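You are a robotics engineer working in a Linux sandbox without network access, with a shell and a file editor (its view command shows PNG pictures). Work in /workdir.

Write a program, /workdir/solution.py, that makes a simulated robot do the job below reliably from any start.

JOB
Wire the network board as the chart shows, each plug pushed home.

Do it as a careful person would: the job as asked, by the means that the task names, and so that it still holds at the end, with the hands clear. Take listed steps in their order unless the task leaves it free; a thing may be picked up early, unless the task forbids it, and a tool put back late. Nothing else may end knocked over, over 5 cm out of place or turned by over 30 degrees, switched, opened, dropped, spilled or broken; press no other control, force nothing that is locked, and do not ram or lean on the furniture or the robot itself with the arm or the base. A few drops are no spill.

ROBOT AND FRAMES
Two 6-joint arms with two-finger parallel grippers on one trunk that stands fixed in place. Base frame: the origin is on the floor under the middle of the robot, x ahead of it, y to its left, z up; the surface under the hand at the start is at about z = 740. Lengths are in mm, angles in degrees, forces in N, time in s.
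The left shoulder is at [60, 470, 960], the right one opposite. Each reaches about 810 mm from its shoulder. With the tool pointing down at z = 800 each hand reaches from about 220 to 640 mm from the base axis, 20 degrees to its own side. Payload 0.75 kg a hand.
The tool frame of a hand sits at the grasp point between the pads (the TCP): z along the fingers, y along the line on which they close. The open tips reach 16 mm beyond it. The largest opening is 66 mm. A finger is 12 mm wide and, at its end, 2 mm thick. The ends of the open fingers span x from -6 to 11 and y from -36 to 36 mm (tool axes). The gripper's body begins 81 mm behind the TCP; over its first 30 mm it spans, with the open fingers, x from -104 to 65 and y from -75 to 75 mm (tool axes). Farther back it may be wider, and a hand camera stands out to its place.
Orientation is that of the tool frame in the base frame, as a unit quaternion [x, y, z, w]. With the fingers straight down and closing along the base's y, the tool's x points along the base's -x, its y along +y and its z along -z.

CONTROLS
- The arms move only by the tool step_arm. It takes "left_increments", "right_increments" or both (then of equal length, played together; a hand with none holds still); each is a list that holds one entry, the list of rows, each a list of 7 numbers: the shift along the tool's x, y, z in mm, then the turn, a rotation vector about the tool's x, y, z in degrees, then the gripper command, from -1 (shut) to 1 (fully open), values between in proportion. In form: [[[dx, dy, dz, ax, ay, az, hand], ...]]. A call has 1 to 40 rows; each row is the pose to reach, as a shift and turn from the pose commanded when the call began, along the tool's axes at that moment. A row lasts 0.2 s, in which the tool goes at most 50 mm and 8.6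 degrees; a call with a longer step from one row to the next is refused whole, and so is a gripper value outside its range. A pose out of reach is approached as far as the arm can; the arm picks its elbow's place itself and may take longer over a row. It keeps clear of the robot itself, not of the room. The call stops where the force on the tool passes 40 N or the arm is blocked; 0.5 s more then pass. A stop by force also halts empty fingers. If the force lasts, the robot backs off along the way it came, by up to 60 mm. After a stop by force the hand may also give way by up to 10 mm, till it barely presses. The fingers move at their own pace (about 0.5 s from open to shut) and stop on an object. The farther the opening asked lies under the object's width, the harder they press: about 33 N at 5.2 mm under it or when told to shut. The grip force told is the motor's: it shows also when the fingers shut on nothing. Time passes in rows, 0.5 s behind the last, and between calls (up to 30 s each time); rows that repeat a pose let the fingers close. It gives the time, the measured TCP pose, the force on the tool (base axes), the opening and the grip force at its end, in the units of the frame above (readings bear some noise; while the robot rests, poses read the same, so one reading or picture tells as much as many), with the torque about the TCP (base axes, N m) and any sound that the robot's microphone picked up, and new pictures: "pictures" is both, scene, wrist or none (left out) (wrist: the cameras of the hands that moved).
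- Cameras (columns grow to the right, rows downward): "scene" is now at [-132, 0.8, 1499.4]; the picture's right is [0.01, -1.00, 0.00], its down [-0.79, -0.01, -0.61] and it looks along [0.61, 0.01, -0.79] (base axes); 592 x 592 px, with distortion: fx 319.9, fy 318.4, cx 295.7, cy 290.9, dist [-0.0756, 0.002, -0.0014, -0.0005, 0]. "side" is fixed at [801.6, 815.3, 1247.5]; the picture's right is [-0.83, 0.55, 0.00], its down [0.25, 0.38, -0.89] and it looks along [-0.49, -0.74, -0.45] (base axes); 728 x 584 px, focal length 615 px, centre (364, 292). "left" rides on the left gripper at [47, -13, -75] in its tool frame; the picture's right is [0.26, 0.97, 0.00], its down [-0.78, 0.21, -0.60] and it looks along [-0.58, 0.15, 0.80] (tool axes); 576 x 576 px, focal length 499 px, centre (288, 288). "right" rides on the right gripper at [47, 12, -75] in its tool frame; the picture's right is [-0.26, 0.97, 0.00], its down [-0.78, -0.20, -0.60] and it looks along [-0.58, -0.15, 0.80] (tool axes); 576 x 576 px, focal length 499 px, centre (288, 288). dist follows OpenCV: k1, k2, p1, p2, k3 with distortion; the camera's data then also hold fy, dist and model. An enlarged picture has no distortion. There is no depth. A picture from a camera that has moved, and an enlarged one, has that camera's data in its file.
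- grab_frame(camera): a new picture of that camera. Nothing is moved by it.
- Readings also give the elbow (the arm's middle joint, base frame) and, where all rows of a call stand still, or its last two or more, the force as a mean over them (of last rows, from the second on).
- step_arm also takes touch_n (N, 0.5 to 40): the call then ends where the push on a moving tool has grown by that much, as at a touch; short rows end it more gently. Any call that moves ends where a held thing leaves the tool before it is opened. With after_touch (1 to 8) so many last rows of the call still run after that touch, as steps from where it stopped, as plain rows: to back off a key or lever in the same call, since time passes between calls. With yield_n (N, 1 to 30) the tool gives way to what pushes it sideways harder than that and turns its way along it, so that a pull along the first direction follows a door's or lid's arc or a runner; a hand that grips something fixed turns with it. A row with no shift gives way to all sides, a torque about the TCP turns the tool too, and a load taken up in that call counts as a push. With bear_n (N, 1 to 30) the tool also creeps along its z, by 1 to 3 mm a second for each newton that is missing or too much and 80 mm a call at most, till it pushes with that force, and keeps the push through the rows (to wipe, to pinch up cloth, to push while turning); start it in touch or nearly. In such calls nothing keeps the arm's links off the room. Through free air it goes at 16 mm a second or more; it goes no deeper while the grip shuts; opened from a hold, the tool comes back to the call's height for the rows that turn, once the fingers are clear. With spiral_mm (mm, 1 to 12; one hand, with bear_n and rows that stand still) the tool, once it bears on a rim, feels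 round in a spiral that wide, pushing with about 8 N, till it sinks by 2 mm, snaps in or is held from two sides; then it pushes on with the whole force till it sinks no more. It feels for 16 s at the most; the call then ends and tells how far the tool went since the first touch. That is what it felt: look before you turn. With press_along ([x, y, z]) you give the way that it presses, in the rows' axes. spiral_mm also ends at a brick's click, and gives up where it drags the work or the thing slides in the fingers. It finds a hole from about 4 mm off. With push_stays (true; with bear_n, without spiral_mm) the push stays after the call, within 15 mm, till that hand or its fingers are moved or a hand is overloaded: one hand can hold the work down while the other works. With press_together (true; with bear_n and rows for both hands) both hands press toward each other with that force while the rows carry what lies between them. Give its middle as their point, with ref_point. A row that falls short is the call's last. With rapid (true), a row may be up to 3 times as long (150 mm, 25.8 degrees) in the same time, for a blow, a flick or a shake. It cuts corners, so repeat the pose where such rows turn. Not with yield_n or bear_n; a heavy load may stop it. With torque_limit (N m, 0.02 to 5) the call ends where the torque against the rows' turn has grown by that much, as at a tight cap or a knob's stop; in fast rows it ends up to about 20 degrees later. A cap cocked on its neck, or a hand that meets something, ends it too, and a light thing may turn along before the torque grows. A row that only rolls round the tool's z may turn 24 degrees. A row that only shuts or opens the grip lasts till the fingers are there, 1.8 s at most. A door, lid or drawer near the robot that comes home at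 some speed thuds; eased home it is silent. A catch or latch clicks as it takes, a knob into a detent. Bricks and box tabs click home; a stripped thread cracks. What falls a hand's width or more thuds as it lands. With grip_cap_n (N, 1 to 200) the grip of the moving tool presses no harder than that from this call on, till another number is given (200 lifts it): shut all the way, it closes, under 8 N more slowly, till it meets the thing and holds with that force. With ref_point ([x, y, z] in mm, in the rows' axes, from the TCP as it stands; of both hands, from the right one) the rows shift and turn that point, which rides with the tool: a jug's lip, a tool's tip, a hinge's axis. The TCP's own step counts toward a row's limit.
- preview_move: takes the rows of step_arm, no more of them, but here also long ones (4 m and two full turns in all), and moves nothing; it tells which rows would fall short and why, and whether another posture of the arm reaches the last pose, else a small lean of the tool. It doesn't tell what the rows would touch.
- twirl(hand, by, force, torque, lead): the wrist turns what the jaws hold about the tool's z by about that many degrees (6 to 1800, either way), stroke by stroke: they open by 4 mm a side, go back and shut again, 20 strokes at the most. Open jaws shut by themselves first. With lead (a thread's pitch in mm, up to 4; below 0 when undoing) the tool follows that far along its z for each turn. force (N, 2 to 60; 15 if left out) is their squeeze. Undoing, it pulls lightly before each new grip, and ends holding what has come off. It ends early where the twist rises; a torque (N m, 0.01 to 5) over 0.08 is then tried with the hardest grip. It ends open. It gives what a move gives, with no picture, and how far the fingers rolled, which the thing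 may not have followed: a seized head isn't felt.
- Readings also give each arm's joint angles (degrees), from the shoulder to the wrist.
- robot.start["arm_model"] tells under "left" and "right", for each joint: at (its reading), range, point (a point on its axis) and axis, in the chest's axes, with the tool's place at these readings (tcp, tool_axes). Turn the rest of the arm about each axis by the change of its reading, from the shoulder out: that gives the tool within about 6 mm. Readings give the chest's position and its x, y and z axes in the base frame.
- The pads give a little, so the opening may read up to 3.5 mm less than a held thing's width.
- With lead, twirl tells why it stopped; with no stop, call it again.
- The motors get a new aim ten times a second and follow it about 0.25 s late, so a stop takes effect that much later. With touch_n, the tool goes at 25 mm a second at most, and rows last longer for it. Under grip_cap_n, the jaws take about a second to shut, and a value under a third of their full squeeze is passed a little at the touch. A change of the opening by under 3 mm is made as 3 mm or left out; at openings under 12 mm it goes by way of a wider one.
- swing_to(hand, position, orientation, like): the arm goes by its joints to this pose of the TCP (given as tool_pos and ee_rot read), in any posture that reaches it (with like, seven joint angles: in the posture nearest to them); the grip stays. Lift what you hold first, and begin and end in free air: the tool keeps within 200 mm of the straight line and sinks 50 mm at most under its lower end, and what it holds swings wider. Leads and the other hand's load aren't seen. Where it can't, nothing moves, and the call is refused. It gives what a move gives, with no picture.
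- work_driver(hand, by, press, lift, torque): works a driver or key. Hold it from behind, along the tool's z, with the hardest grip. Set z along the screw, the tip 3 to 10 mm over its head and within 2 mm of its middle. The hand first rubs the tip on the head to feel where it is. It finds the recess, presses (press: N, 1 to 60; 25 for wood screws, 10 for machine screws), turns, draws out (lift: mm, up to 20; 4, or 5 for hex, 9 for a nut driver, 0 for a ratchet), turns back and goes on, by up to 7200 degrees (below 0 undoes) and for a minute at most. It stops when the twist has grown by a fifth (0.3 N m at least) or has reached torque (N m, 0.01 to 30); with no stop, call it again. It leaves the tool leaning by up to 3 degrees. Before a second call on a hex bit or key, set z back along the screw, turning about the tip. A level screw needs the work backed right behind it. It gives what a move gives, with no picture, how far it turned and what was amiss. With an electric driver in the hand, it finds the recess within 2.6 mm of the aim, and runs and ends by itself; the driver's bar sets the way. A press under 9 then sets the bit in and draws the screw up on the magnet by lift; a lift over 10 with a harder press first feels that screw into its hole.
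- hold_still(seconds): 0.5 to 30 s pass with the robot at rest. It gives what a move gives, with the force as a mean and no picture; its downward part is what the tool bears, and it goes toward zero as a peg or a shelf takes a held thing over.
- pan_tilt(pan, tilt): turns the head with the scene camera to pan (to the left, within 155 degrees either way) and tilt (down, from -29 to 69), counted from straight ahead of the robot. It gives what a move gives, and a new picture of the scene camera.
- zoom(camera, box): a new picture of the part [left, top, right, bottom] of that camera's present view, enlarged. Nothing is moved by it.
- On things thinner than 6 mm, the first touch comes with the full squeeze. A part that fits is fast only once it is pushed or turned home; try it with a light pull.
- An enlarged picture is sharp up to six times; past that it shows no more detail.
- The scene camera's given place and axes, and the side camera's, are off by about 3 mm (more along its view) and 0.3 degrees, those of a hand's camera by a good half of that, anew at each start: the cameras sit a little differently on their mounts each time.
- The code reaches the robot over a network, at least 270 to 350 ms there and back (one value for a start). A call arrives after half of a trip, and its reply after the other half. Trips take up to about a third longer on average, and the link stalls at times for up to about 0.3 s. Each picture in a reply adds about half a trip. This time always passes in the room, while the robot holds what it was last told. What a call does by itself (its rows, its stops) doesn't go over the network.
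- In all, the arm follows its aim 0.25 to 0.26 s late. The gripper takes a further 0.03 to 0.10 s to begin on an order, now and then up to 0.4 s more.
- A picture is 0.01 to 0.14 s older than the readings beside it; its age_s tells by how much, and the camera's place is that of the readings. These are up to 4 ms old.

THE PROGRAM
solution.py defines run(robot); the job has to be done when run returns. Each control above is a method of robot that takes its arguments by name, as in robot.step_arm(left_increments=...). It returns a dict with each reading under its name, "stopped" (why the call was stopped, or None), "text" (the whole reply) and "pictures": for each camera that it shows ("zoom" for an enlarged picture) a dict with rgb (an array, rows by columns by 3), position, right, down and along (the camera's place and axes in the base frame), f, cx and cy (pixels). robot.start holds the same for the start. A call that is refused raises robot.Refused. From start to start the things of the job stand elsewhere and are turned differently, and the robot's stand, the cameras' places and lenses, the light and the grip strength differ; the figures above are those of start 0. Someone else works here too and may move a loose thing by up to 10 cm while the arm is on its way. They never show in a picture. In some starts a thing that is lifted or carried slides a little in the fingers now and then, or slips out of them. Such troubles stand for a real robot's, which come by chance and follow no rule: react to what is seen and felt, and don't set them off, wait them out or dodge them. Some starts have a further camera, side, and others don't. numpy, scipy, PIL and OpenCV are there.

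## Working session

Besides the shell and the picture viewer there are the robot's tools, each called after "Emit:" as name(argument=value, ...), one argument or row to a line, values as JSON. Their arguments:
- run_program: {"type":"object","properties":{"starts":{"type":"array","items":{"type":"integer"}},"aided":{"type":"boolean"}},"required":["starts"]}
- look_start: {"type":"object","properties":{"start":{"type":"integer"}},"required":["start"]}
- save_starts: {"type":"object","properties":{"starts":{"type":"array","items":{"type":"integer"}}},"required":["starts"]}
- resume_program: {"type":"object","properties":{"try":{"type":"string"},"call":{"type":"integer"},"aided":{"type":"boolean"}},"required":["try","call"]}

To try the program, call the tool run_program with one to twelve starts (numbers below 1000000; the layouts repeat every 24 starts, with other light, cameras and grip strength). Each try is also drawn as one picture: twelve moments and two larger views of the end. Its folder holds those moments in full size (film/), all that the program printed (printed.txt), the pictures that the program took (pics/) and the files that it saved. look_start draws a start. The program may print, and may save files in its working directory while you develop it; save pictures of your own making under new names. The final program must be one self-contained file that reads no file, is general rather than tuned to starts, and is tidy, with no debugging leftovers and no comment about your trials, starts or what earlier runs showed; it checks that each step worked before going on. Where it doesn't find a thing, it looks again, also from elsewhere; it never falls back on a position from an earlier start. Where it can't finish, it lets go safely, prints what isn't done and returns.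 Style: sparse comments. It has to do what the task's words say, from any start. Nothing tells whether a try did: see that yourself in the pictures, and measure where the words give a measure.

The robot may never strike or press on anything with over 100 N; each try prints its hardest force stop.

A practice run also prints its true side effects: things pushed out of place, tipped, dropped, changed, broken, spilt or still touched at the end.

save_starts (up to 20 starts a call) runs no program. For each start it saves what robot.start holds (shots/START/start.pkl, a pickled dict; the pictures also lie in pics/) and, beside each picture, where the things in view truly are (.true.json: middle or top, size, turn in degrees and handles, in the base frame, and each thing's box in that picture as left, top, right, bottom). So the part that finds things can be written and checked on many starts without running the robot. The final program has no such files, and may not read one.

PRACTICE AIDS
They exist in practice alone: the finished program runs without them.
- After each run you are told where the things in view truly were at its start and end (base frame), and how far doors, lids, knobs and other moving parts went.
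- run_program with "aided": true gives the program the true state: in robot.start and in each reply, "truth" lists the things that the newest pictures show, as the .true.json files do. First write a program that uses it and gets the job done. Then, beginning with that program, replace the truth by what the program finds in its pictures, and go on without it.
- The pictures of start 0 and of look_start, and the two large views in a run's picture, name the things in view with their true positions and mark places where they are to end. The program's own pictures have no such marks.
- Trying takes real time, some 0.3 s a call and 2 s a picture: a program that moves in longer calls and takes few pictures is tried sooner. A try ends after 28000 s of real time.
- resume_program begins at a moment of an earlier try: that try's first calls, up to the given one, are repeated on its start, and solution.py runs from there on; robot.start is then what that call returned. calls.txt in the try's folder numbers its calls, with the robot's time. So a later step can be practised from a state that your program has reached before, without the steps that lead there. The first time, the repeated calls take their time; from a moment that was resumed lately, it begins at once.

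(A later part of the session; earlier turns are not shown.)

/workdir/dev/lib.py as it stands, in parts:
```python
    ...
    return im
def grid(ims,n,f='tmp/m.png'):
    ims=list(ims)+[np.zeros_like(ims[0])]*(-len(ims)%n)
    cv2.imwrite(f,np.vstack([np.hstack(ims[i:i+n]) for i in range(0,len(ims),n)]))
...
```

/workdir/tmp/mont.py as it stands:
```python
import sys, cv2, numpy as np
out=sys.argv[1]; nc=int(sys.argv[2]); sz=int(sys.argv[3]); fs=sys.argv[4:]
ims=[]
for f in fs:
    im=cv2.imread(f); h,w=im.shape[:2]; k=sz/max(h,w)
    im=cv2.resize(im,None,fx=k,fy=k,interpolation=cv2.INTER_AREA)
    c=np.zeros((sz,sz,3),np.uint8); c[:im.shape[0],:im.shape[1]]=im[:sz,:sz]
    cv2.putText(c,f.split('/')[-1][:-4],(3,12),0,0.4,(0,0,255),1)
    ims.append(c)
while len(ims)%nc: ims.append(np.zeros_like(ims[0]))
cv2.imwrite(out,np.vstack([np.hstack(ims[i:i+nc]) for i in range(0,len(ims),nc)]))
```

Emit:
run_program(
  starts=[48,53,61,64],
  aided=true,
)

```text
start 48: the program ran to its end; ended at 1640 s after 591 calls; force stops 0; side effects: none; picture: runs/019_start48/film.png
truly, at the start (base frame, mm): network board middle [573.0, 52.0, 815.0], turned -90.0 degrees; blue network lead middle [466.0, 281.0, 751.0]; network plug middle [435.0, 410.0, 747.0], turned 36.0 degrees; network plug middle [475.0, 414.0, 747.0], turned 30.0 degrees; yellow network lead middle [318.0, 266.0, 753.0]; network plug middle [348.0, 394.0, 747.0], turned 10.0 degrees; network plug middle [386.0, 381.0, 747.0], turned 1.0 degrees; green network lead middle [291.0, 258.0, 746.0]; network plug middle [242.0, 380.0, 748.0], turned 46.0 degrees; network plug middle [281.0, 391.0, 747.0], turned 49.0 degrees; black power lead middle [337.0, -278.0, 743.0]; power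 plug middle [323.0, -148.0, 745.0], turned 0.0 degrees; power plug middle [363.0, -148.0, 745.0], turned 0.0 degrees; black power lead middle [227.0, -236.0, 742.0]; power plug middle [229.0, -105.0, 745.0], turned -7.0 degrees; power plug middle [269.0, -110.0, 745.0], turned -7.0 degrees
truly, at the end (base frame, mm): network board middle [573.0, 51.0, 815.0], turned -90.0 degrees; blue network lead middle [354.0, 259.0, 750.0]; network plug middle [282.0, 233.0, 750.0], turned -149.0 degrees; network plug middle [495.0, 229.0, 774.0], turned 92.0 degrees; yellow network lead middle [378.0, -1.0, 753.0]; network plug middle [329.0, 116.0, 750.0], turned 137.0 degrees; network plug middle [339.0, 128.0, 749.0], turned -156.0 degrees; green network lead middle [421.0, -74.0, 767.0]; network plug middle [495.0, 105.0, 774.0], turned -89.0 degrees; network plug middle [492.0, -236.0, 774.0], turned -92.0 degrees; black power lead middle [332.0, -279.0, 743.0]; power plug middle [323.0, -148.0, 746.0], turned 0.0 degrees; power plug middle [341.0, -152.0, 746.0], turned 10.0 degrees; black power lead middle [394.0, 180.0, 756.0]; power plug middle [495.0, 345.0, 774.0], turned -89.0 degrees; power plug middle [492.0, 34.0, 774.0], turned -86.0 degrees
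trying again: the plug is not square in the fingers
the push was cut short: step_arm was refused: row 4 steps farther than a row can; nothing moved
trying again: the plug is not seen in the fingers
trying again: the plug is not square in the fingers
trying again: the plug is not square in the fingers
trying again: the plug is not square in the fingers
trying again: the plug is not square in the fingers
trying again: the plug is not square in the fingers
trying again: the plug is not square in the fingers
trying again: the plug is not square in the fingers
not done: the black lead from battery 5 V to drive 5 V
not done: the yellow lead from router LAN 1 to drive LAN
not done: the blue lead from modem LAN to router WAN
7 of 12 plugs are home

start 53: the program ran to its end; ended at 1029 s after 362 calls; force stops 1, the hardest at 40 N; side effects: nb board was pushed out of place; picture: runs/019_start53/film.png
truly, at the start (base frame, mm): network board middle [596.0, 49.0, 815.0], turned -92.0 degrees; blue network lead middle [482.0, 281.0, 751.0]; network plug middle [439.0, 405.0, 747.0], turned 42.0 degrees; network plug middle [478.0, 414.0, 747.0], turned 36.0 degrees; yellow network lead middle [360.0, 269.0, 750.0]; network plug middle [334.0, 399.0, 747.0], turned 32.0 degrees; network plug middle [373.0, 401.0, 747.0], turned 25.0 degrees; green network lead middle [271.0, 268.0, 751.0]; network plug middle [238.0, 396.0, 748.0], turned 37.0 degrees; network plug middle [277.0, 402.0, 747.0], turned 30.0 degrees; black power lead middle [337.0, -278.0, 744.0]; power plug middle [324.0, -148.0, 745.0], turned 0.0 degrees; power plug middle [364.0, -148.0, 745.0], turned 0.0 degrees; black power lead middle [278.0, -213.0, 743.0]; power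 plug middle [246.0, -86.0, 745.0], turned 8.0 degrees; power plug middle [285.0, -81.0, 745.0], turned 8.0 degrees
truly, at the end (base frame, mm): network board middle [432.0, -48.0, 815.0], turned -92.0 degrees; blue network lead middle [351.0, 217.0, 749.0]; network plug middle [376.0, 350.0, 749.0], turned -8.0 degrees; network plug middle [387.0, 336.0, 749.0], turned -6.0 degrees; yellow network lead middle [339.0, 268.0, 748.0]; network plug middle [336.0, 399.0, 748.0], turned 19.0 degrees; network plug middle [377.0, 399.0, 747.0], turned 14.0 degrees; green network lead middle [188.0, 150.0, 722.0]; network plug middle [227.0, 343.0, 747.0], turned -18.0 degrees; network plug middle [301.0, -6.0, 750.0], turned -147.0 degrees; black power lead middle [344.0, -201.0, 750.0]; power plug middle [344.0, -262.0, 773.0], turned -83.0 degrees; power plug middle [348.0, -63.0, 774.0], turned 93.0 degrees; black power lead middle [277.0, -214.0, 742.0]; power plug middle [245.0, -86.0, 745.0], turned 9.0 degrees; power plug middle [263.0, -90.0, 746.0], turned 36.0 degrees
the push was cut short: step_arm was refused: row 4 steps farther than a row can; nothing moved
the push was cut short: step_arm was refused: row 4 steps farther than a row can; nothing moved
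trying again: the plug is not seen in the fingers
the push was cut short: step_arm was refused: row 4 steps farther than a row can; nothing moved
trying again: the board is not where it was seen
trying again: stopped in row 9 (right hand): the force on the tool passed its limit at 40 N (the readings are from after the stop); the commanded pose is now the measured one
trying again: the plug is not where it was seen
trying again: the plug has moved
trying again: the plug is not where it was seen
trying again: the plug is not where it was seen
trying again: the fingers missed the cable
trying again: the plug is not where it was seen
not done: the black lead from modem 9 V to battery 9 V
not done: the black lead from battery 5 V to drive 5 V
not done: the green lead from router LAN 2 to hub LAN
not done: the yellow lead from router LAN 1 to drive LAN
not done: the blue lead from modem LAN to router WAN
3 of 12 plugs are home

start 61: the program ran to its end; ended at 1703 s after 659 calls; force stops 2, the hardest at 42 N; side effects: none; picture: runs/019_start61/film.png
truly, at the start (base frame, mm): network board middle [571.0, -55.0, 815.0], turned -96.0 degrees; blue network lead middle [437.0, 241.0, 751.0]; network plug middle [418.0, 371.0, 747.0], turned 31.0 degrees; network plug middle [458.0, 373.0, 747.0], turned 26.0 degrees; yellow network lead middle [350.0, 210.0, 750.0]; network plug middle [327.0, 341.0, 748.0], turned 31.0 degrees; network plug middle [367.0, 342.0, 747.0], turned 23.0 degrees; green network lead middle [270.0, 165.0, 751.0]; network plug middle [236.0, 293.0, 748.0], turned 38.0 degrees; network plug middle [275.0, 299.0, 747.0], turned 30.0 degrees; black power lead middle [337.0, -278.0, 743.0]; power plug middle [323.0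, -148.0, 745.0], turned 0.0 degrees; power plug middle [363.0, -148.0, 745.0], turned 0.0 degrees; black power lead middle [249.0, -311.0, 743.0]; power plug middle [233.0, -181.0, 745.0], turned 1.0 degrees; power plug middle [273.0, -180.0, 745.0], turned 1.0 degrees
truly, at the end (base frame, mm): network board middle [548.0, -38.0, 815.0], turned -95.0 degrees; blue network lead middle [399.0, 201.0, 754.0]; network plug middle [384.0, 372.0, 749.0], turned 180.0 degrees; network plug middle [483.0, 145.0, 775.0], turned 85.0 degrees; yellow network lead middle [283.0, -2.0, 752.0]; network plug middle [315.0, 41.0, 753.0], turned -125.0 degrees; network plug middle [282.0, -100.0, 749.0], turned 76.0 degrees; green network lead middle [328.0, 29.0, 752.0]; network plug middle [466.0, 22.0, 774.0], turned -94.0 degrees; network plug middle [322.0, 169.0, 750.0], turned 4.0 degrees; black power lead middle [351.0, -5.0, 752.0]; power plug middle [478.0, 104.0, 774.0], turned -91.0 degrees; power plug middle [462.0, -91.0, 774.0], turned -93.0 degrees; black power lead middle [327.0, -182.0, 755.0]; power plug middle [450.0, -247.0, 774.0], turned -93.0 degrees; black power lead middle [385.0, 124.0, 761.0]
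trying again: the plug is not square in the fingers
trying again: the plug is not square in the fingers
the push was cut short: step_arm was refused: row 4 steps farther than a row can; nothing moved
the push was cut short: step_arm was refused: row 4 steps farther than a row can; nothing moved
trying again: stopped in row 11 (right hand): the force on the tool passed its limit at 42 N (the readings are from after the stop); the commanded pose is now the measured one
trying again: stopped in row 3 (left hand): the force on the tool passed its limit at 40 N (the readings are from after the stop); the commanded pose is now the measured one
the push was cut short: step_arm was refused: row 4 steps farther than a row can; nothing moved
trying again: the board is not where it was seen
trying again: the plug is not square in the fingers
trying again: the plug is not square in the fingers
trying again: the plug is not square in the fingers
trying again: the plug is not square in the fingers
not done: the green lead from router LAN 2 to hub LAN
not done: the yellow lead from router LAN 1 to drive LAN
not done: the blue lead from modem LAN to router WAN
7 of 12 plugs are home

start 64: the program ran to its end; ended at 1236 s after 408 calls; force stops 0; side effects: none; picture: runs/019_start64/film.png
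truly, at the start (base frame, mm): network board middle [574.0, -10.0, 815.0], turned -95.0 degrees; blue network lead middle [467.0, 250.0, 751.0]; network plug middle [452.0, 381.0, 747.0], turned 29.0 degrees; network plug middle [492.0, 381.0, 747.0], turned 24.0 degrees; yellow network lead middle [388.0, 251.0, 751.0]; network plug middle [337.0, 373.0, 747.0], turned 45.0 degrees; network plug middle [376.0, 383.0, 747.0], turned 37.0 degrees; green network lead middle [280.0, 227.0, 751.0]; network plug middle [246.0, 355.0, 748.0], turned 38.0 degrees; network plug middle [286.0, 361.0, 747.0], turned 30.0 degrees; black power lead middle [340.0, -278.0, 743.0]; power plug middle [325.0, -148.0, 745.0], turned 0.0 degrees; power plug middle [365.0, -148.0, 745.0], turned 1.0 degrees; black power lead middle [252.0, -245.0, 743.0]; power plug middle [235.0, -116.0, 745.0], turned 2.0 degrees; power plug middle [275.0, -115.0, 745.0], turned 2.0 degrees
truly, at the end (base frame, mm): network board middle [572.0, -9.0, 815.0], turned -95.0 degrees; blue network lead middle [467.0, 250.0, 751.0]; network plug middle [452.0, 381.0, 747.0], turned 29.0 degrees; network plug middle [492.0, 381.0, 747.0], turned 24.0 degrees; yellow network lead middle [391.0, 251.0, 752.0]; network plug middle [337.0, 373.0, 747.0], turned 48.0 degrees; network plug middle [376.0, 383.0, 747.0], turned 37.0 degrees; green network lead middle [275.0, 226.0, 745.0]; network plug middle [236.0, 353.0, 750.0], turned 13.0 degrees; network plug middle [279.0, 360.0, 750.0], turned 9.0 degrees; black power lead middle [367.0, -131.0, 768.0]; power plug middle [472.0, -218.0, 775.0], turned 86.0 degrees; power plug middle [489.0, -21.0, 775.0], turned -106.0 degrees; black power lead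 middle [290.0, 115.0, 42.0]; power plug middle [219.0, 52.0, 51.0], turned 154.0 degrees; black power lead middle [453.0, 75.0, 752.0]
trying again: the board is not where it was seen
trying again: the plug is not where it was seen
trying again: the fingers missed the cable
trying again: the fingers missed the cable
trying again: the plug has moved
trying again: the plug is not where it was seen
trying again: the board is not where it was seen
trying again: the plug is not where it was seen
trying again: the plug is not square in the fingers
not done: the black lead from modem 9 V to battery 9 V
not done: the black lead from battery 5 V to drive 5 V
not done: the green lead from router LAN 2 to hub LAN
not done: the yellow lead from router LAN 1 to drive LAN
not done: the blue lead from modem LAN to router WAN
4 of 12 plugs are home
```

```bash
cd /workdir; tmp/lg 019_start48 "=====|SETBACK|shut|nose|regrip|snap|real|rest at" 150; python tmp/mont.py 2>&1 | tail -1; cat > tmp/svs.py <<'E'
import sys,glob,cv2,numpy as np
fs=sorted(glob.glob('runs/%s/sv*.jpg'%sys.argv[1])); a=int(sys.argv[2]) if len(sys.argv)>2 else 0; b=int(sys.argv[3]) if len(sys.argv)>3 else 9999; k=float(sys.argv[4]) if len(sys.argv)>4 else .53
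ims=[]
for f in fs:
    if a<=int(f[-8:-4])<=b:
        im=cv2.resize(cv2.imread(f)[:400],None,fx=k,fy=k,interpolation=cv2.INTER_AREA); cv2.putText(im,f[-8:-4],(4,16),0,.55,(0,0,255),2); ims.append(im)
n=min(len(ims),int(1700/ims[0].shape[1])); ims+=[ims[0]*0]*(-len(ims)%n); cv2.imwrite('tmp/m.png',np.vstack([np.hstack(ims[i:i+n]) for i in range(0,len(ims),n)]))
E
python tmp/svs.py 019_start48
```

```text
[17 66s] ===== plug in 7 -2.88 0 [array([431.0 , -139.3, 745.4, 95.0 , 0.0 , 0.0 ]), 7, 'right', [30, 35, 40, 45, 25], 30, 0, 1]
[23 92s] shut 9.8 [-0.8 -1.4 -1.1 0.5 -0.3 0.1] [432.0 -137.4 744.8 94.9 0.4 1.0 ]
[47 146s] >> heard: snap
[62 172s] ===== tow 3 -5.33 0 [array([371.0 , -115.3, 745.4, 85.0 , 0.0 , 0.0 ]), 'right', 30, 0, 'left', array([500.1, -8.0 , 774.2, -0.6, 0.0 , 0.0 
[62 172s] rest at [356.0 150.0 747.0 55.0 0.0 0.]
[68 205s] shut 14.8 [-3.0 0.7 -1.2 -0.7 -0.6 -0.4] [372.3 -115.4 744.8 82.7 0.4 -4.6]
[68 205s] SETBACK the plug is not square in the fingers
[76 217s] ===== tow 3 -5.86 1 [array([373.0 , -110.3, 745.4, 90.0 , 0.0 , 0.0 ]), 'right', 30, 0, 'left', array([500.1, -8.0 , 774.2, -0.6, 0.0 , 0.0 
[76 217s] rest at [356.0 150.0 747.0 55.0 0.0 0.]
[82 246s] shut 9.8 [-1.8 0.8 0 0 -0.2 0 ] [371.9 -109.2 745.2 92.0 0.0 2.2]
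[96 274s] ===== plug in 3 -6.31 0 [array([353.7, 148.6, 745.4, 55.0 , 0.0 , 0.0 ]), 3, 'left', [30, 35, 40, 45, 25], 30, 0, -1]
[102 303s] shut 9.6 [-0.4 -1.1 -0.5 0 -0.1 -0.1] [354.0 148.9 746.9 56.9 1.6 1.7]
[121 347s] >> heard: snap
[136 373s] ===== plug in 6 2.24 0 [array([265.0 , -97.3, 745.4, 85.0 , 0.0 , 0.0 ]), 6, 'right', [30, 35, 40, 45, 25], 30, 8, 1]
[141 401s] shut 9.4 [-0.9 -2.3 -0.4 0 -0.2 0.6] [266.6 -99.2 745.4 82.2 1.6 -1.2]
[189 505s] >> heard: snap
[203 528s] ===== look 0 -3 0 None
[216 582s] ===== tow 0 -5.2 0 [array([211.0 , -89.5, 745.4, 140.0 , 0.0 , 0.0 ]), 'right', 40, 0, 'left', array([501.8, 34.3, 774.2, -0.5, 0.0 , 0.0 ]
[216 582s] rest at [356.0 105.0 747.0 35.0 0.0 0.]
[221 602s] shut 9.4 [0.3 0.1 1.1 -0.3 0.1 0 ] [201.6 -82.6 750.0 138.7 -1.2 0.1]
[222 604s] SETBACK the plug is not seen in the fingers
[235 634s] ===== plug in 0 -6.05 0 [array([318.3, -48.0 , 745.4, 15.0 , 0.0 , 0.0 ]), 0, 'left', [30, 35, 40, 45, 25], 30, 0, -1]
[240 660s] shut 9.4 [-0.2 0.4 0.2 0.1 -0.1 0.2] [317.7 -46.7 744.4 14.0 1.2 -2.4]
[263 713s] >> heard: snap
[278 737s] ===== tow 11 2.62 0 [array([278.9, 399.6, 747.5, 105.0 , 0.0 , 0.0 ]), 'left', 30, 0, 'right', None]
[278 737s] rest at [308.0 -90.0 747.0 -35.0 0.0 0.]
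[282 763s] shut 11.8 [-0.7 1.0 -0.5 0 0.1 0 ] [272.7 406.2 746.6 106.3 -2.3 1.7]
[296 791s] ===== plug in 5 -1.74 0 [array([258.9, 305.8, 747.5, 100.0 , 0.0 , 0.0 ]), 5, 'left', [30, 35, 40, 45, 25], 30, 0, -1]
[301 820s] shut 11.8 [-0.1 -0.9 0.0 0.0 0 0.1] [254.5 312.7 746.2 96.5 5.0 -1.3]
[311 853s] nose 6.8 [-0.1 0.1 -0.6 0 -0.1 0.1] [42.34 27.56 93.1 43.67 53.22 -92.52] [55.67 41.4 113.42 -15.22 -66.83 7.41]
[317 866s] regrip 13.8 [-0.3 -0.1 0.2 0.3 0.1 0.2] [55.01 42.04 112.88 -16.25 -67.03 97.68]
[339 923s] >> heard: snap
[354 949s] ===== plug in 11 -5.45 0 [array([361.5, -53.5, 747.5, -135.0 , 0.0 , 0.0 ]), 11, 'right', [30, 35, 40, 45, 25], 10, 8, 1]
[361 980s] shut 14.1 [0.7 -0.6 -1.5 0 0.2 0.3] [355.0 -58.7 746.1 -132.4 0.5 77.0 ]
[370 1007s] nose 10.7 [-0.3 -0.2 0.9 -0.2 -0.2 -0.1] [51.77 30.6 78.87 9.25 65.35 -61.78] [56.09 39.77 113.16 -14.08 -63.24 6.82]
[376 1020s] regrip 13.8 [1.3 -0.2 0.3 0.2 0 -0.1] [56.19 39.59 113.61 -13.98 -62.84 6.76]
[403 1085s] >> heard: snap
[418 1111s] ===== plug in 2 6.3 0 [array([475.0 , 424.0 , 747.5, 95.0 , 0.0 , 0.0 ]), 2, 'left', [30, 35, 40, 45, 25], 10, -16, 1]
[422 1136s] shut 11.8 [0.6 -0.9 -2.7 -0.1 -0.1 0.3] [471.2 426.1 745.9 96.2 -1.3 -3.0 ]
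[432 1166s] nose 6.8 [0.3 0.2 0.6 -0.1 -0.3 -0.2] [51.62 30.43 79.11 10.37 64.97 -62.42] [55.95 39.24 114.1 -15.28 -64.06 6.73]
[438 1180s] regrip 13.8 [0.3 0.2 0.7 -0.1 0.1 0.3] [56.46 39.59 114.22 -14.71 -63.96 -83.22]
[462 1242s] >> heard: snap
[477 1268s] ===== plug in 1 -5.27 0 [array([386.9, 443.3, 747.5, 110.0 , 0.0 , 0.0 ]), 1, 'left', [30, 35, 40, 45, 25], 30, 0, -1]
[482 1293s] shut 17.8 [0.6 -0.9 0.3 -0.7 0.2 0.1] [379.9 445.2 748.4 111.3 -2.1 119.0 ]
[482 1293s] SETBACK the plug is not square in the fingers
[490 1306s] ===== plug in 1 -5.91 1 [array([387.9, 444.3, 747.5, 110.0 , 0.0 , 0.0 ]), 1, 'left', [30, 35, 40, 45, 25], 30, 0, -1]
[494 1330s] shut 18.1 [-0.6 0.5 0.0 -0.2 -0.2 0.2] [380.8 445.8 748.7 111.6 -2.3 124.7]
[494 1330s] SETBACK the plug is not square in the fingers
[502 1344s] ===== tow 1 -0.49 0 [array([384.9, 441.9, 747.5, 115.0 , 0.0 , 0.0 ]), 'left', 30, 0, 'left', array([503.6, 229.1, 774.2, -0.4, 0.0 , 0.0 
[502 1344s] rest at [320.0 330.0 747.0 70.0 0.0 0.]
[506 1369s] shut 18.3 [0.0 -0.3 0.9 -0.2 0.1 -0.3] [380.1 445.4 749.0 112.0 -1.9 125.0 ]
[506 1369s] SETBACK the plug is not square in the fingers
[514 1382s] ===== plug in 1 -6.55 2 [array([383.9, 443.9, 747.5, 115.0 , 0.0 , 0.0 ]), 1, 'left', [30, 35, 40, 45, 25], 30, 0, -1]
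[518 1407s] shut 18.4 [-0.1 0.7 0.3 0.0 -0.2 0.1] [379.7 445.5 749.0 112.5 -2.4 126.8]
[518 1407s] SETBACK the plug is not square in the fingers
[526 1420s] ===== drag 1 2.41 0 ['left', array([503.6, 229.1, 774.2, -0.4, 0.0 , 0.0 ])]
[526 1420s] rest at [320.0 330.0 747.0 70.0 0.0 0.]
[542 1463s] ===== tow 1 1.05 1 [array([282.2, 328.9, 747.5, 145.0 , 0.0 , 0.0 ]), 'left', 20, 8, 'left', array([503.6, 229.1, 774.2, -0.4, 0.0 , 0.0 ]
[542 1463s] rest at [320.0 240.0 747.0 70.0 0.0 0.]
[546 1491s] shut 18.1 [-0.3 0.4 -0.1 0 0.3 0 ] [274.0 329.1 749.0 146.6 -2.1 131.9]
[546 1491s] SETBACK the plug is not square in the fingers
[554 1505s] ===== plug in 1 -5.19 3 [array([281.6, 325.0 , 747.5, 150.0 , 0.0 , 0.0 ]), 1, 'left', [30, 35, 40, 45, 25], 20, -8, -1]
[559 1537s] shut 18.0 [0.2 0.4 -0.3 0.2 0.2 0.2] [273.9 329.3 748.7 147.6 -2.3 132.5]
[559 1537s] SETBACK the plug is not square in the fingers
[568 1554s] ===== drag 1 3.05 1 ['left', array([503.6, 229.1, 774.2, -0.4, 0.0 , 0.0 ])]
[568 1554s] rest at [320.0 240.0 747.0 70.0 0.0 0.]
[584 1599s] ===== tow 1 0.59 2 [array([281.0 , 242.4, 747.5, 120.0 , 0.0 , 0.0 ]), 'left', 30, 8, 'left', array([503.6, 229.1, 774.2, -0.4, 0.0 , 0.0 
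[584 1599s] rest at [272.0 165.0 747.0 90.0 0.0 0.]
[588 1626s] shut 17.8 [-0.6 0.7 0.4 -0.2 -0.1 0.0 ] [273.9 246.2 748.9 120.7 -1.3 152.0 ]
[588 1626s] SETBACK the plug is not square in the fingers
[591 1640s] real 2873.1 cpu 239.51
IndexError: list index out of range
```

View /workdir/tmp/m.png

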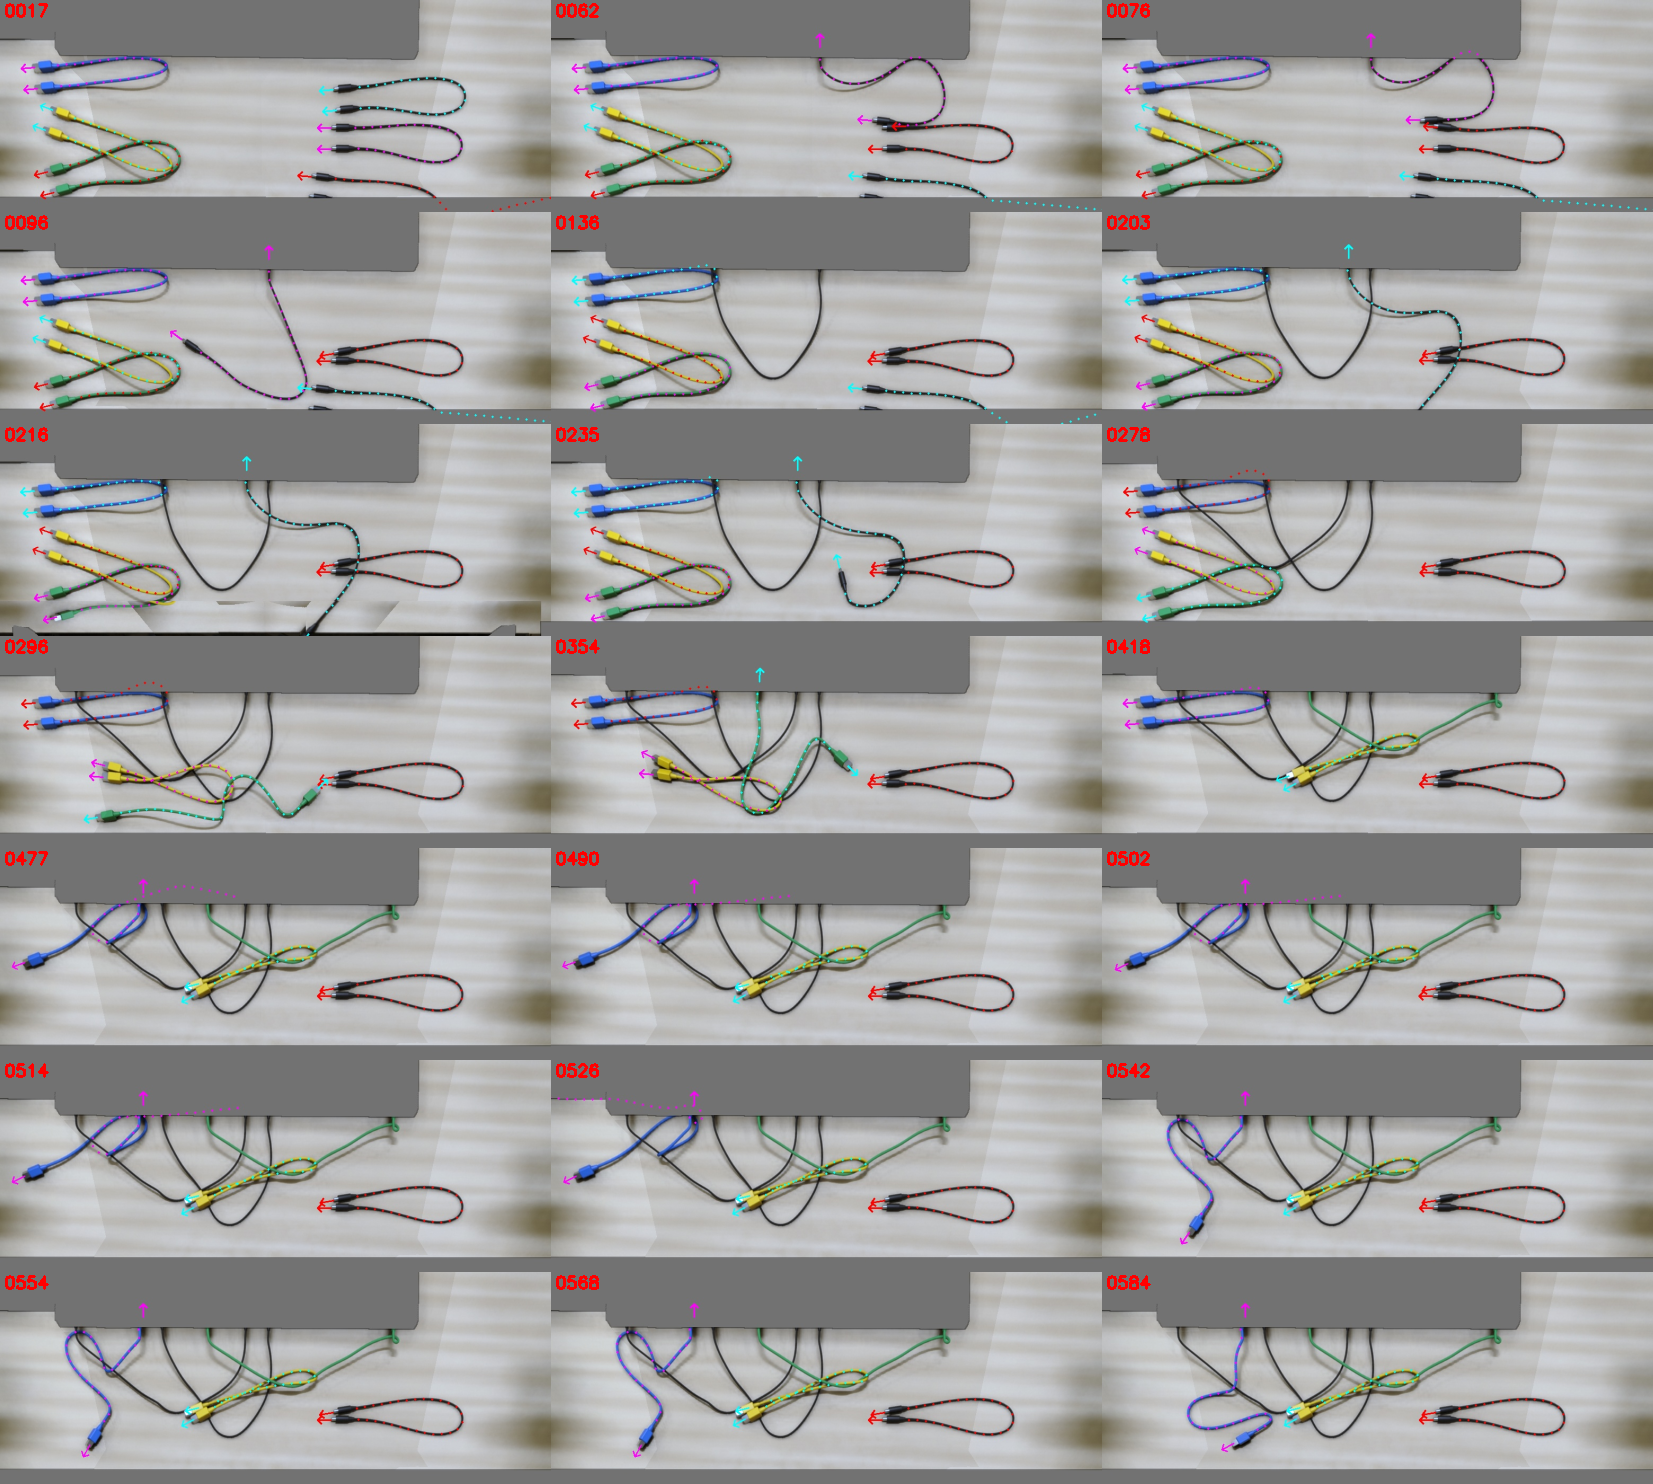

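```bash
cd /workdir && tmp/lg 019_start61 "=====|SETBACK|shut|nose|regrip|snap|real" 62; python tmp/svs.py 019_start61
```

```text
[17 66s] ===== plug in 7 -2.4 0 [array([360.0 , -134.3, 745.4,
[22 90s] shut 9.8 [-1.9 3.5 -0.2 -0.1 -0.6 -0.2] [363.0 -131.5
[45 144s] >> heard: snap
[60 171s] ===== tow 3 -5.86 0 [array([320.0 , -128.0 , 745.4, 
[66 202s] shut 9.8 [-2.8 5.5 0.6 -0.5 -0.3 -0.5] [324.0 -127.6
[81 228s] ===== plug in 3 -6.29 0 [array([351.5, 80.0 , 745.4,
[87 259s] shut 9.5 [-0.9 0.1 -1.9 0.4 -0.2 0 ] [353.7 80.3 743
[141 365s] >> heard: snap
[156 391s] ===== plug in 6 0.26 0 [array([429.0 , -149.3, 745.
[162 425s] shut 9.5 [-3.1 -1.9 -0.3 0.2 -0.5 0.6] [431.4 -148.
[182 470s] >> heard: snap
[197 496s] ===== tow 0 -4.62 0 [array([407.7, -122.0 , 745.4, 
[203 524s] shut 10.1 [-3.3 2.8 -3.2 -0.1 -0.7 -0.4] [409.7 -12
[217 552s] ===== plug in 0 -6.44 0 [array([376.6, 32.1, 745.4,
[223 578s] shut 9.5 [-1.6 0.5 -0.1 0.1 -0.3 -0.1] [378.2 32.0 
[245 626s] >> heard: snap
[260 653s] ===== plug in 10 2.2 0 [array([270.0 , -164.3, 745.
[265 679s] shut 9.8 [-2.6 5.7 0.2 -0.4 -0.4 -0.6] [273.2 -165.
[283 727s] >> heard: snap
[298 752s] ===== look 8 -3 0 None
[311 806s] ===== plug in 8 -4.05 0 [array([233.0 , -167.3, 745
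[315 824s] shut 9.5 [-1.0 -1.7 -5.1 0.0 -0.7 0.4] [233.9 -165.
[334 872s] >> heard: snap
[349 899s] ===== tow 11 2.68 0 [array([270.9, 312.8, 747.5, 10
[353 924s] shut 18.2 [-0.5 0.7 0 0.2 -0.1 -0.1] [264.7 313.7 7
[353 924s] SETBACK the plug is not square in the fingers
[361 938s] ===== tow 11 -5.81 1 [array([269.9, 312.8, 747.5, 1
[367 964s] shut 18.2 [-1.1 -0.8 0.1 -0.3 -0.2 -0.3] [262.9 313
[367 964s] SETBACK the plug is not square in the fingers
[375 978s] ===== plug in 5 -0.3 0 [array([232.0 , 306.0 , 747.
[379 1002s] shut 14.0 [0.1 -1.7 -1.1 -0.6 -0.1 0.1] [220.4 305
[389 1033s] nose 10.6 [0.2 0.3 0.5 -0.3 0.0 0.0 ] [49.96 28.88
[395 1045s] regrip 13.7 [-0.5 0 -0.5 -0.1 0.3 0.3] [55.02 39.9
[460 1187s] SETBACK stopped in row 11 (right hand): the force 
[465 1198s] SETBACK stopped in row 3 (left hand): the force on
[473 1210s] ===== tow 9 3.55 0 [array([365.9, 359.8, 747.5, 10
[478 1235s] shut 11.8 [0.2 0.3 0.6 -0.1 0.0 -0.1] [359.5 357.8
[492 1262s] ===== plug in 4 -2.15 0 [array([323.0 , 232.0 , 74
[498 1289s] shut 13.7 [-0.4 0.6 -0.8 -0.1 -0.2 -0.1] [317.3 22
[531 1357s] SETBACK the board is not where it was seen
[545 1383s] ===== plug in 2 5.17 0 [array([462.0 , 388.0 , 747
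[551 1409s] shut 11.8 [0.3 -1.0 -0.3 -0.3 0 0 ] [454.5 388.3 7
[563 1444s] nose 6.7 [1.0 0.0 0.4 0.2 -0.1 0 ] [41.21 27.18 94
[570 1458s] regrip 14.0 [2.0 -0.5 1.3 0.3 0.4 0.5] [55.78 40.3
[599 1527s] >> heard: snap
[614 1552s] ===== plug in 1 -6.02 0 [array([382.0 , 388.0 , 74
[618 1577s] shut 17.4 [-0.3 -1.2 -0.4 0.1 0.0 0 ] [382.3 386.7
[618 1577s] SETBACK the plug is not square in the fingers
[626 1590s] ===== plug in 1 -6.55 1 [array([384.0 , 389.0 , 74
[631 1615s] shut 18.2 [0.3 -0.4 0.2 -0.2 0.2 0.2] [383.8 386.4
[631 1615s] SETBACK the plug is not square in the fingers
[639 1628s] ===== tow 1 -0.56 0 [array([384.0 , 389.0 , 747.5,
[644 1653s] shut 18.2 [-0.3 -0.5 -0.6 -0.3 -0.2 0.1] [383.7 38
[644 1653s] SETBACK the plug is not square in the fingers
[652 1666s] ===== plug in 1 -6.57 2 [array([385.0 , 389.0 , 74
[656 1691s] shut 18.2 [0.1 0.4 0.4 0 0.0 0.3] [383.6 387.4 749
[656 1691s] SETBACK the plug is not square in the fingers
[659 1703s] real 3070.81 cpu 214.85
```

View /workdir/tmp/m.png

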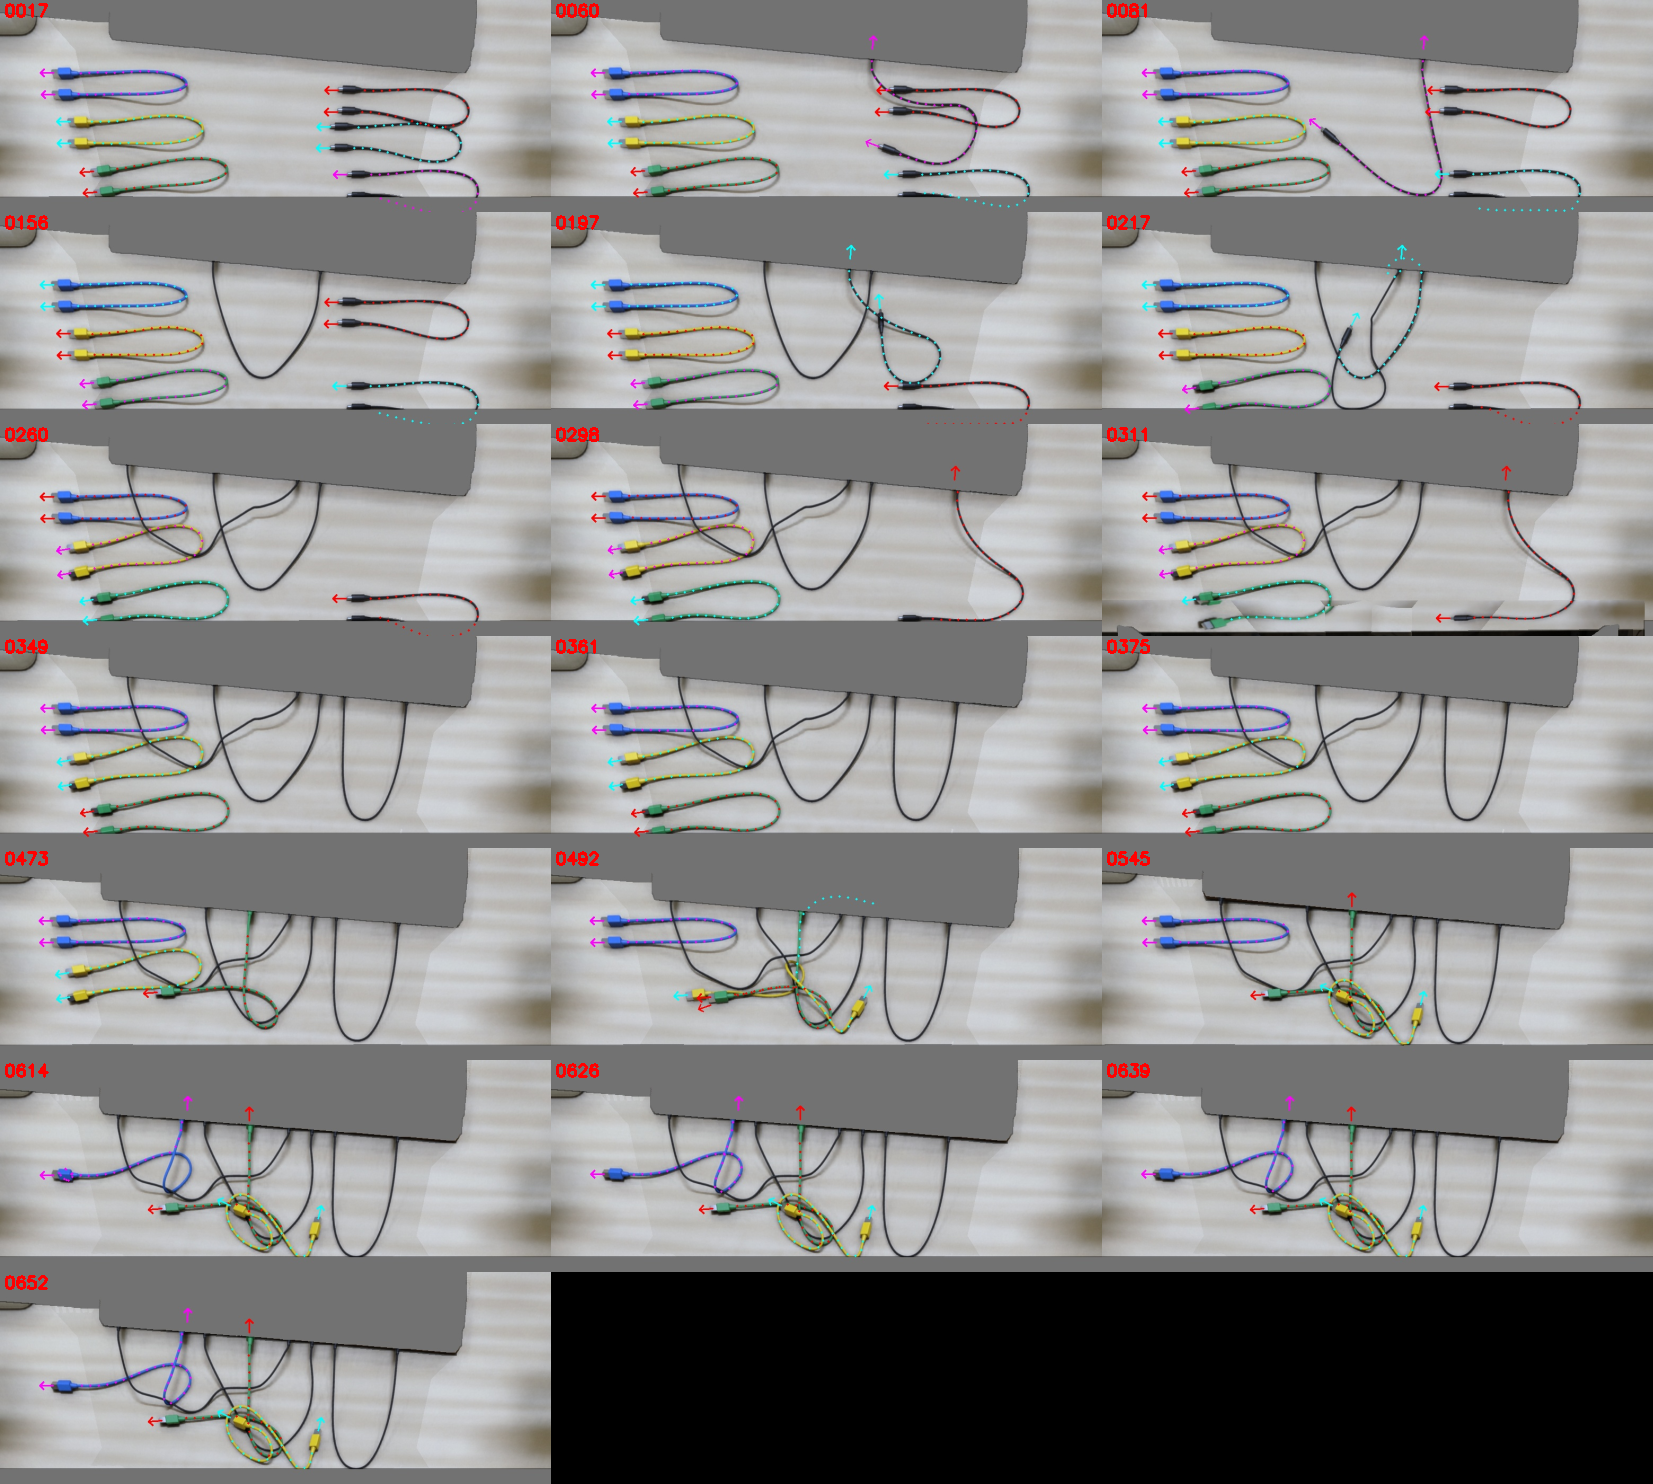

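```bash
cd /workdir
tmp/lg 019_start64 "=====|SETBACK|shut|nose|regrip|snap|real|first|thud|board seen" 80; python tmp/svs.py 019_start64
```

```text
[7 10s] board seen [514.51 -1.08 -4.99] 0.85 [0.0 0.0 0.]
[17 67s] ===== plug in 7 -2.91 0 [array([440.0 , -177.0 , 745.4, 70.0 , 0.0 , 0.
[23 94s] shut 9.8 [-1.5 3.5 0.5 -0.3 0.0 -0.4] [444.2 -172.5 745.2 70.7 0.3 -1.6
[26 107s] first sight 0.95
[48 153s] >> heard: snap
[63 180s] board seen [514.52 -1.05 -4.98] 0.82 [507.01 -2.11 -4.68]
[63 180s] ===== tow 3 -5.82 0 [array([273.0 , -102.3, 745.4, 90.0 , 0.0 , 0.0 ])
[69 212s] shut 9.4 [-1.4 0.2 0.3 -0.1 -0.2 0.1] [275.1 -98.3 746.6 92.0 -0.1 -0.
[82 244s] board seen [514.52 -1.08 -4.99] 0.82 [507.01 -2.11 -4.68]
[82 244s] ===== look 3 -3 0 None
[87 259s] board seen [514.52 -1.01 -4.98] 0.82 [507.01 -2.11 -4.68]
[95 303s] ===== plug in 3 -5.51 0 [array([218.0 , 21.5, 745.4, -140.0 , 0.0 , 0.
[100 325s] shut 9.8 [-1.2 0.7 0.2 0.3 -0.2 -0.1] [211.4 16.4 746.1 -143.2 1.1 -3
[104 340s] first sight 0.93
[120 377s] >> heard: snap
[135 404s] board seen [514.54 -1.18 -4.99] 0.8 [506.91 -2.08 -4.7 ]
[135 404s] ===== plug in 6 -0.91 0 [array([362.0 , -134.3, 745.4, 90.0 , 0.0 , 0
[139 431s] shut 9.4 [-2.6 -0.6 0.2 0.1 -0.5 0 ] [364.8 -132.7 746.2 90.4 0.5 2.5
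[143 446s] first sight 0.99
[165 490s] >> heard: snap
[180 517s] board seen [514.53 -1.29 -4.98] 0.74 [506.55 -2.33 -4.57]
[180 517s] ===== tow 0 -5.92 0 [array([286.0 , -98.5, 745.4, 100.0 , 0.0 , 0.0 ]
[186 544s] shut 9.8 [0.1 -0.9 -0.2 0.1 0 -0.1] [288.9 -93.9 746.5 99.2 0.2 -1.1]
[200 574s] board seen [514.53 -1.27 -4.98] 0.74 [506.55 -2.33 -4.57]
[200 574s] ===== plug in 0 -6.34 0 [array([357.7, 150.6, 745.4, 55.0 , 0.0 , 0.0
[206 603s] shut 9.8 [-0.1 1.2 -1.3 0.2 -0.5 -0.2] [360.0 151.4 744.3 55.6 -0.4 -
[209 613s] first sight 0.12
[209 613s] SETBACK the board is not where it was seen
[221 636s] board seen [514.53 -1.29 -4.98] 0.74 [506.55 -2.33 -4.57]
[221 636s] ===== plug in 10 1.99 0 [array([310.6, 52.7, 745.4, 35.0 , 0.0 , 0.0 
[226 662s] shut 9.4 [0.7 1.1 -0.8 0.0 -0.1 0.3] [313.2 54.2 747.2 38.5 0.5 -0.7]
[229 671s] first sight 0.85
[250 716s] >> heard: snap
[265 744s] board seen [514.6 -0.76 -4.97] 0.73 [507.03 -1.99 -4.46]
[265 744s] ===== plug in 8 -3.26 0 [array([463.0 , 104.0 , 745.4, 70.0 , 0.0 , 0
[266 762s] SETBACK the plug is not where it was seen
[273 772s] board seen [514.6 -0.82 -4.97] 0.72 [507.03 -1.99 -4.46]
[273 772s] ===== tow 0 -4.75 1 [array([274.5, 105.0 , 745.4, 10.0 , 0.0 , 0.0 ])
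[279 798s] shut 9.8 [-0.2 -1.5 -1.5 0.2 -0.1 0.1] [274.6 105.1 743.4 11.8 2.3 -2
[292 821s] board seen [514.6 -0.81 -4.97] 0.72 [507.03 -1.99 -4.46]
[292 821s] ===== look 0 -3 0 None
[297 836s] board seen [514.62 -0.77 -4.97] 0.73 [507.03 -1.99 -4.46]
[305 879s] ===== drag 0 0 0 ['left', array([505.6, -19.9, 774.2, -4.5, 0.0 , 0.0
[309 895s] SETBACK the fingers missed the cable
[317 905s] board seen [512.69 -0.12 -5.32] 0.73 [507.03 -1.99 -4.46]
[317 905s] ===== look 8 -3 0 None
[322 917s] board seen [512.69 08 -5.32] 0.73 [507.03 -1.99 -4.46]
[330 960s] ===== drag 8 0 0 ['right', array([490.2, -217.3, 774.2, -4.5, 0.0 , 0
[334 977s] SETBACK the fingers missed the cable
[342 987s] board seen [512.7 02 -5.32] 0.73 [507.03 -1.99 -4.46]
[342 987s] ===== plug in 8 -4.42 1 [array([460.0 , 104.0 , 745.4, 70.0 , 0.0 , 0
[344 1009s] SETBACK the plug has moved
[351 1019s] board seen [512.7 02 -5.32] 0.74 [507.03 -1.99 -4.46]
[351 1019s] ===== tow 0 -7.09 2 [array([475.7, -220.0 , 745.4, 5.0 , 0.0 , 0.0 ]
[352 1037s] SETBACK the plug is not where it was seen
[359 1046s] board seen [512.7 05 -5.32] 0.74 [507.03 -1.99 -4.46]
[359 1046s] ===== look 0 -3 1 None
[363 1059s] board seen [512.14 0.2 -5.34] 0.77 [507.03 -1.99 -4.46]
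[371 1101s] ===== plug in 0 -5.44 1 [array([222.5, 63.0 , 745.4, 170.0 , 0.0 , 0
[378 1126s] shut 9.8 [0.0 1.3 -1.3 0.2 -0.1 -0.4] [229.6 58.3 744.7 179.4 2.0 -1
[382 1142s] first sight 0.09
[382 1142s] SETBACK the board is not where it was seen
[386 1155s] >> heard: thud, thud, thud
[393 1165s] board seen [512.76 02 -5.33] 0.73 [507.03 -1.99 -4.46]
[393 1165s] ===== tow 8 1.31 0 [array([460.0 , 104.0 , 745.4, 70.0 , 0.0 , 0.0 ]
[394 1185s] SETBACK the plug is not where it was seen
[401 1197s] board seen [512.78 0.02 -5.32] 0.74 [507.03 -1.99 -4.46]
[401 1197s] ===== tow 11 2.62 0 [array([279.9, 375.8, 747.5, 100.0 , 0.0 , 0.0 ]
[405 1224s] shut 17.9 [0.2 0 1.0 -0.1 -0.3 -0.2] [276.8 374.7 748.6 98.5 -0.6 14
[405 1224s] SETBACK the plug is not square in the fingers
[408 1236s] real 2020.63 cpu 234.48
```

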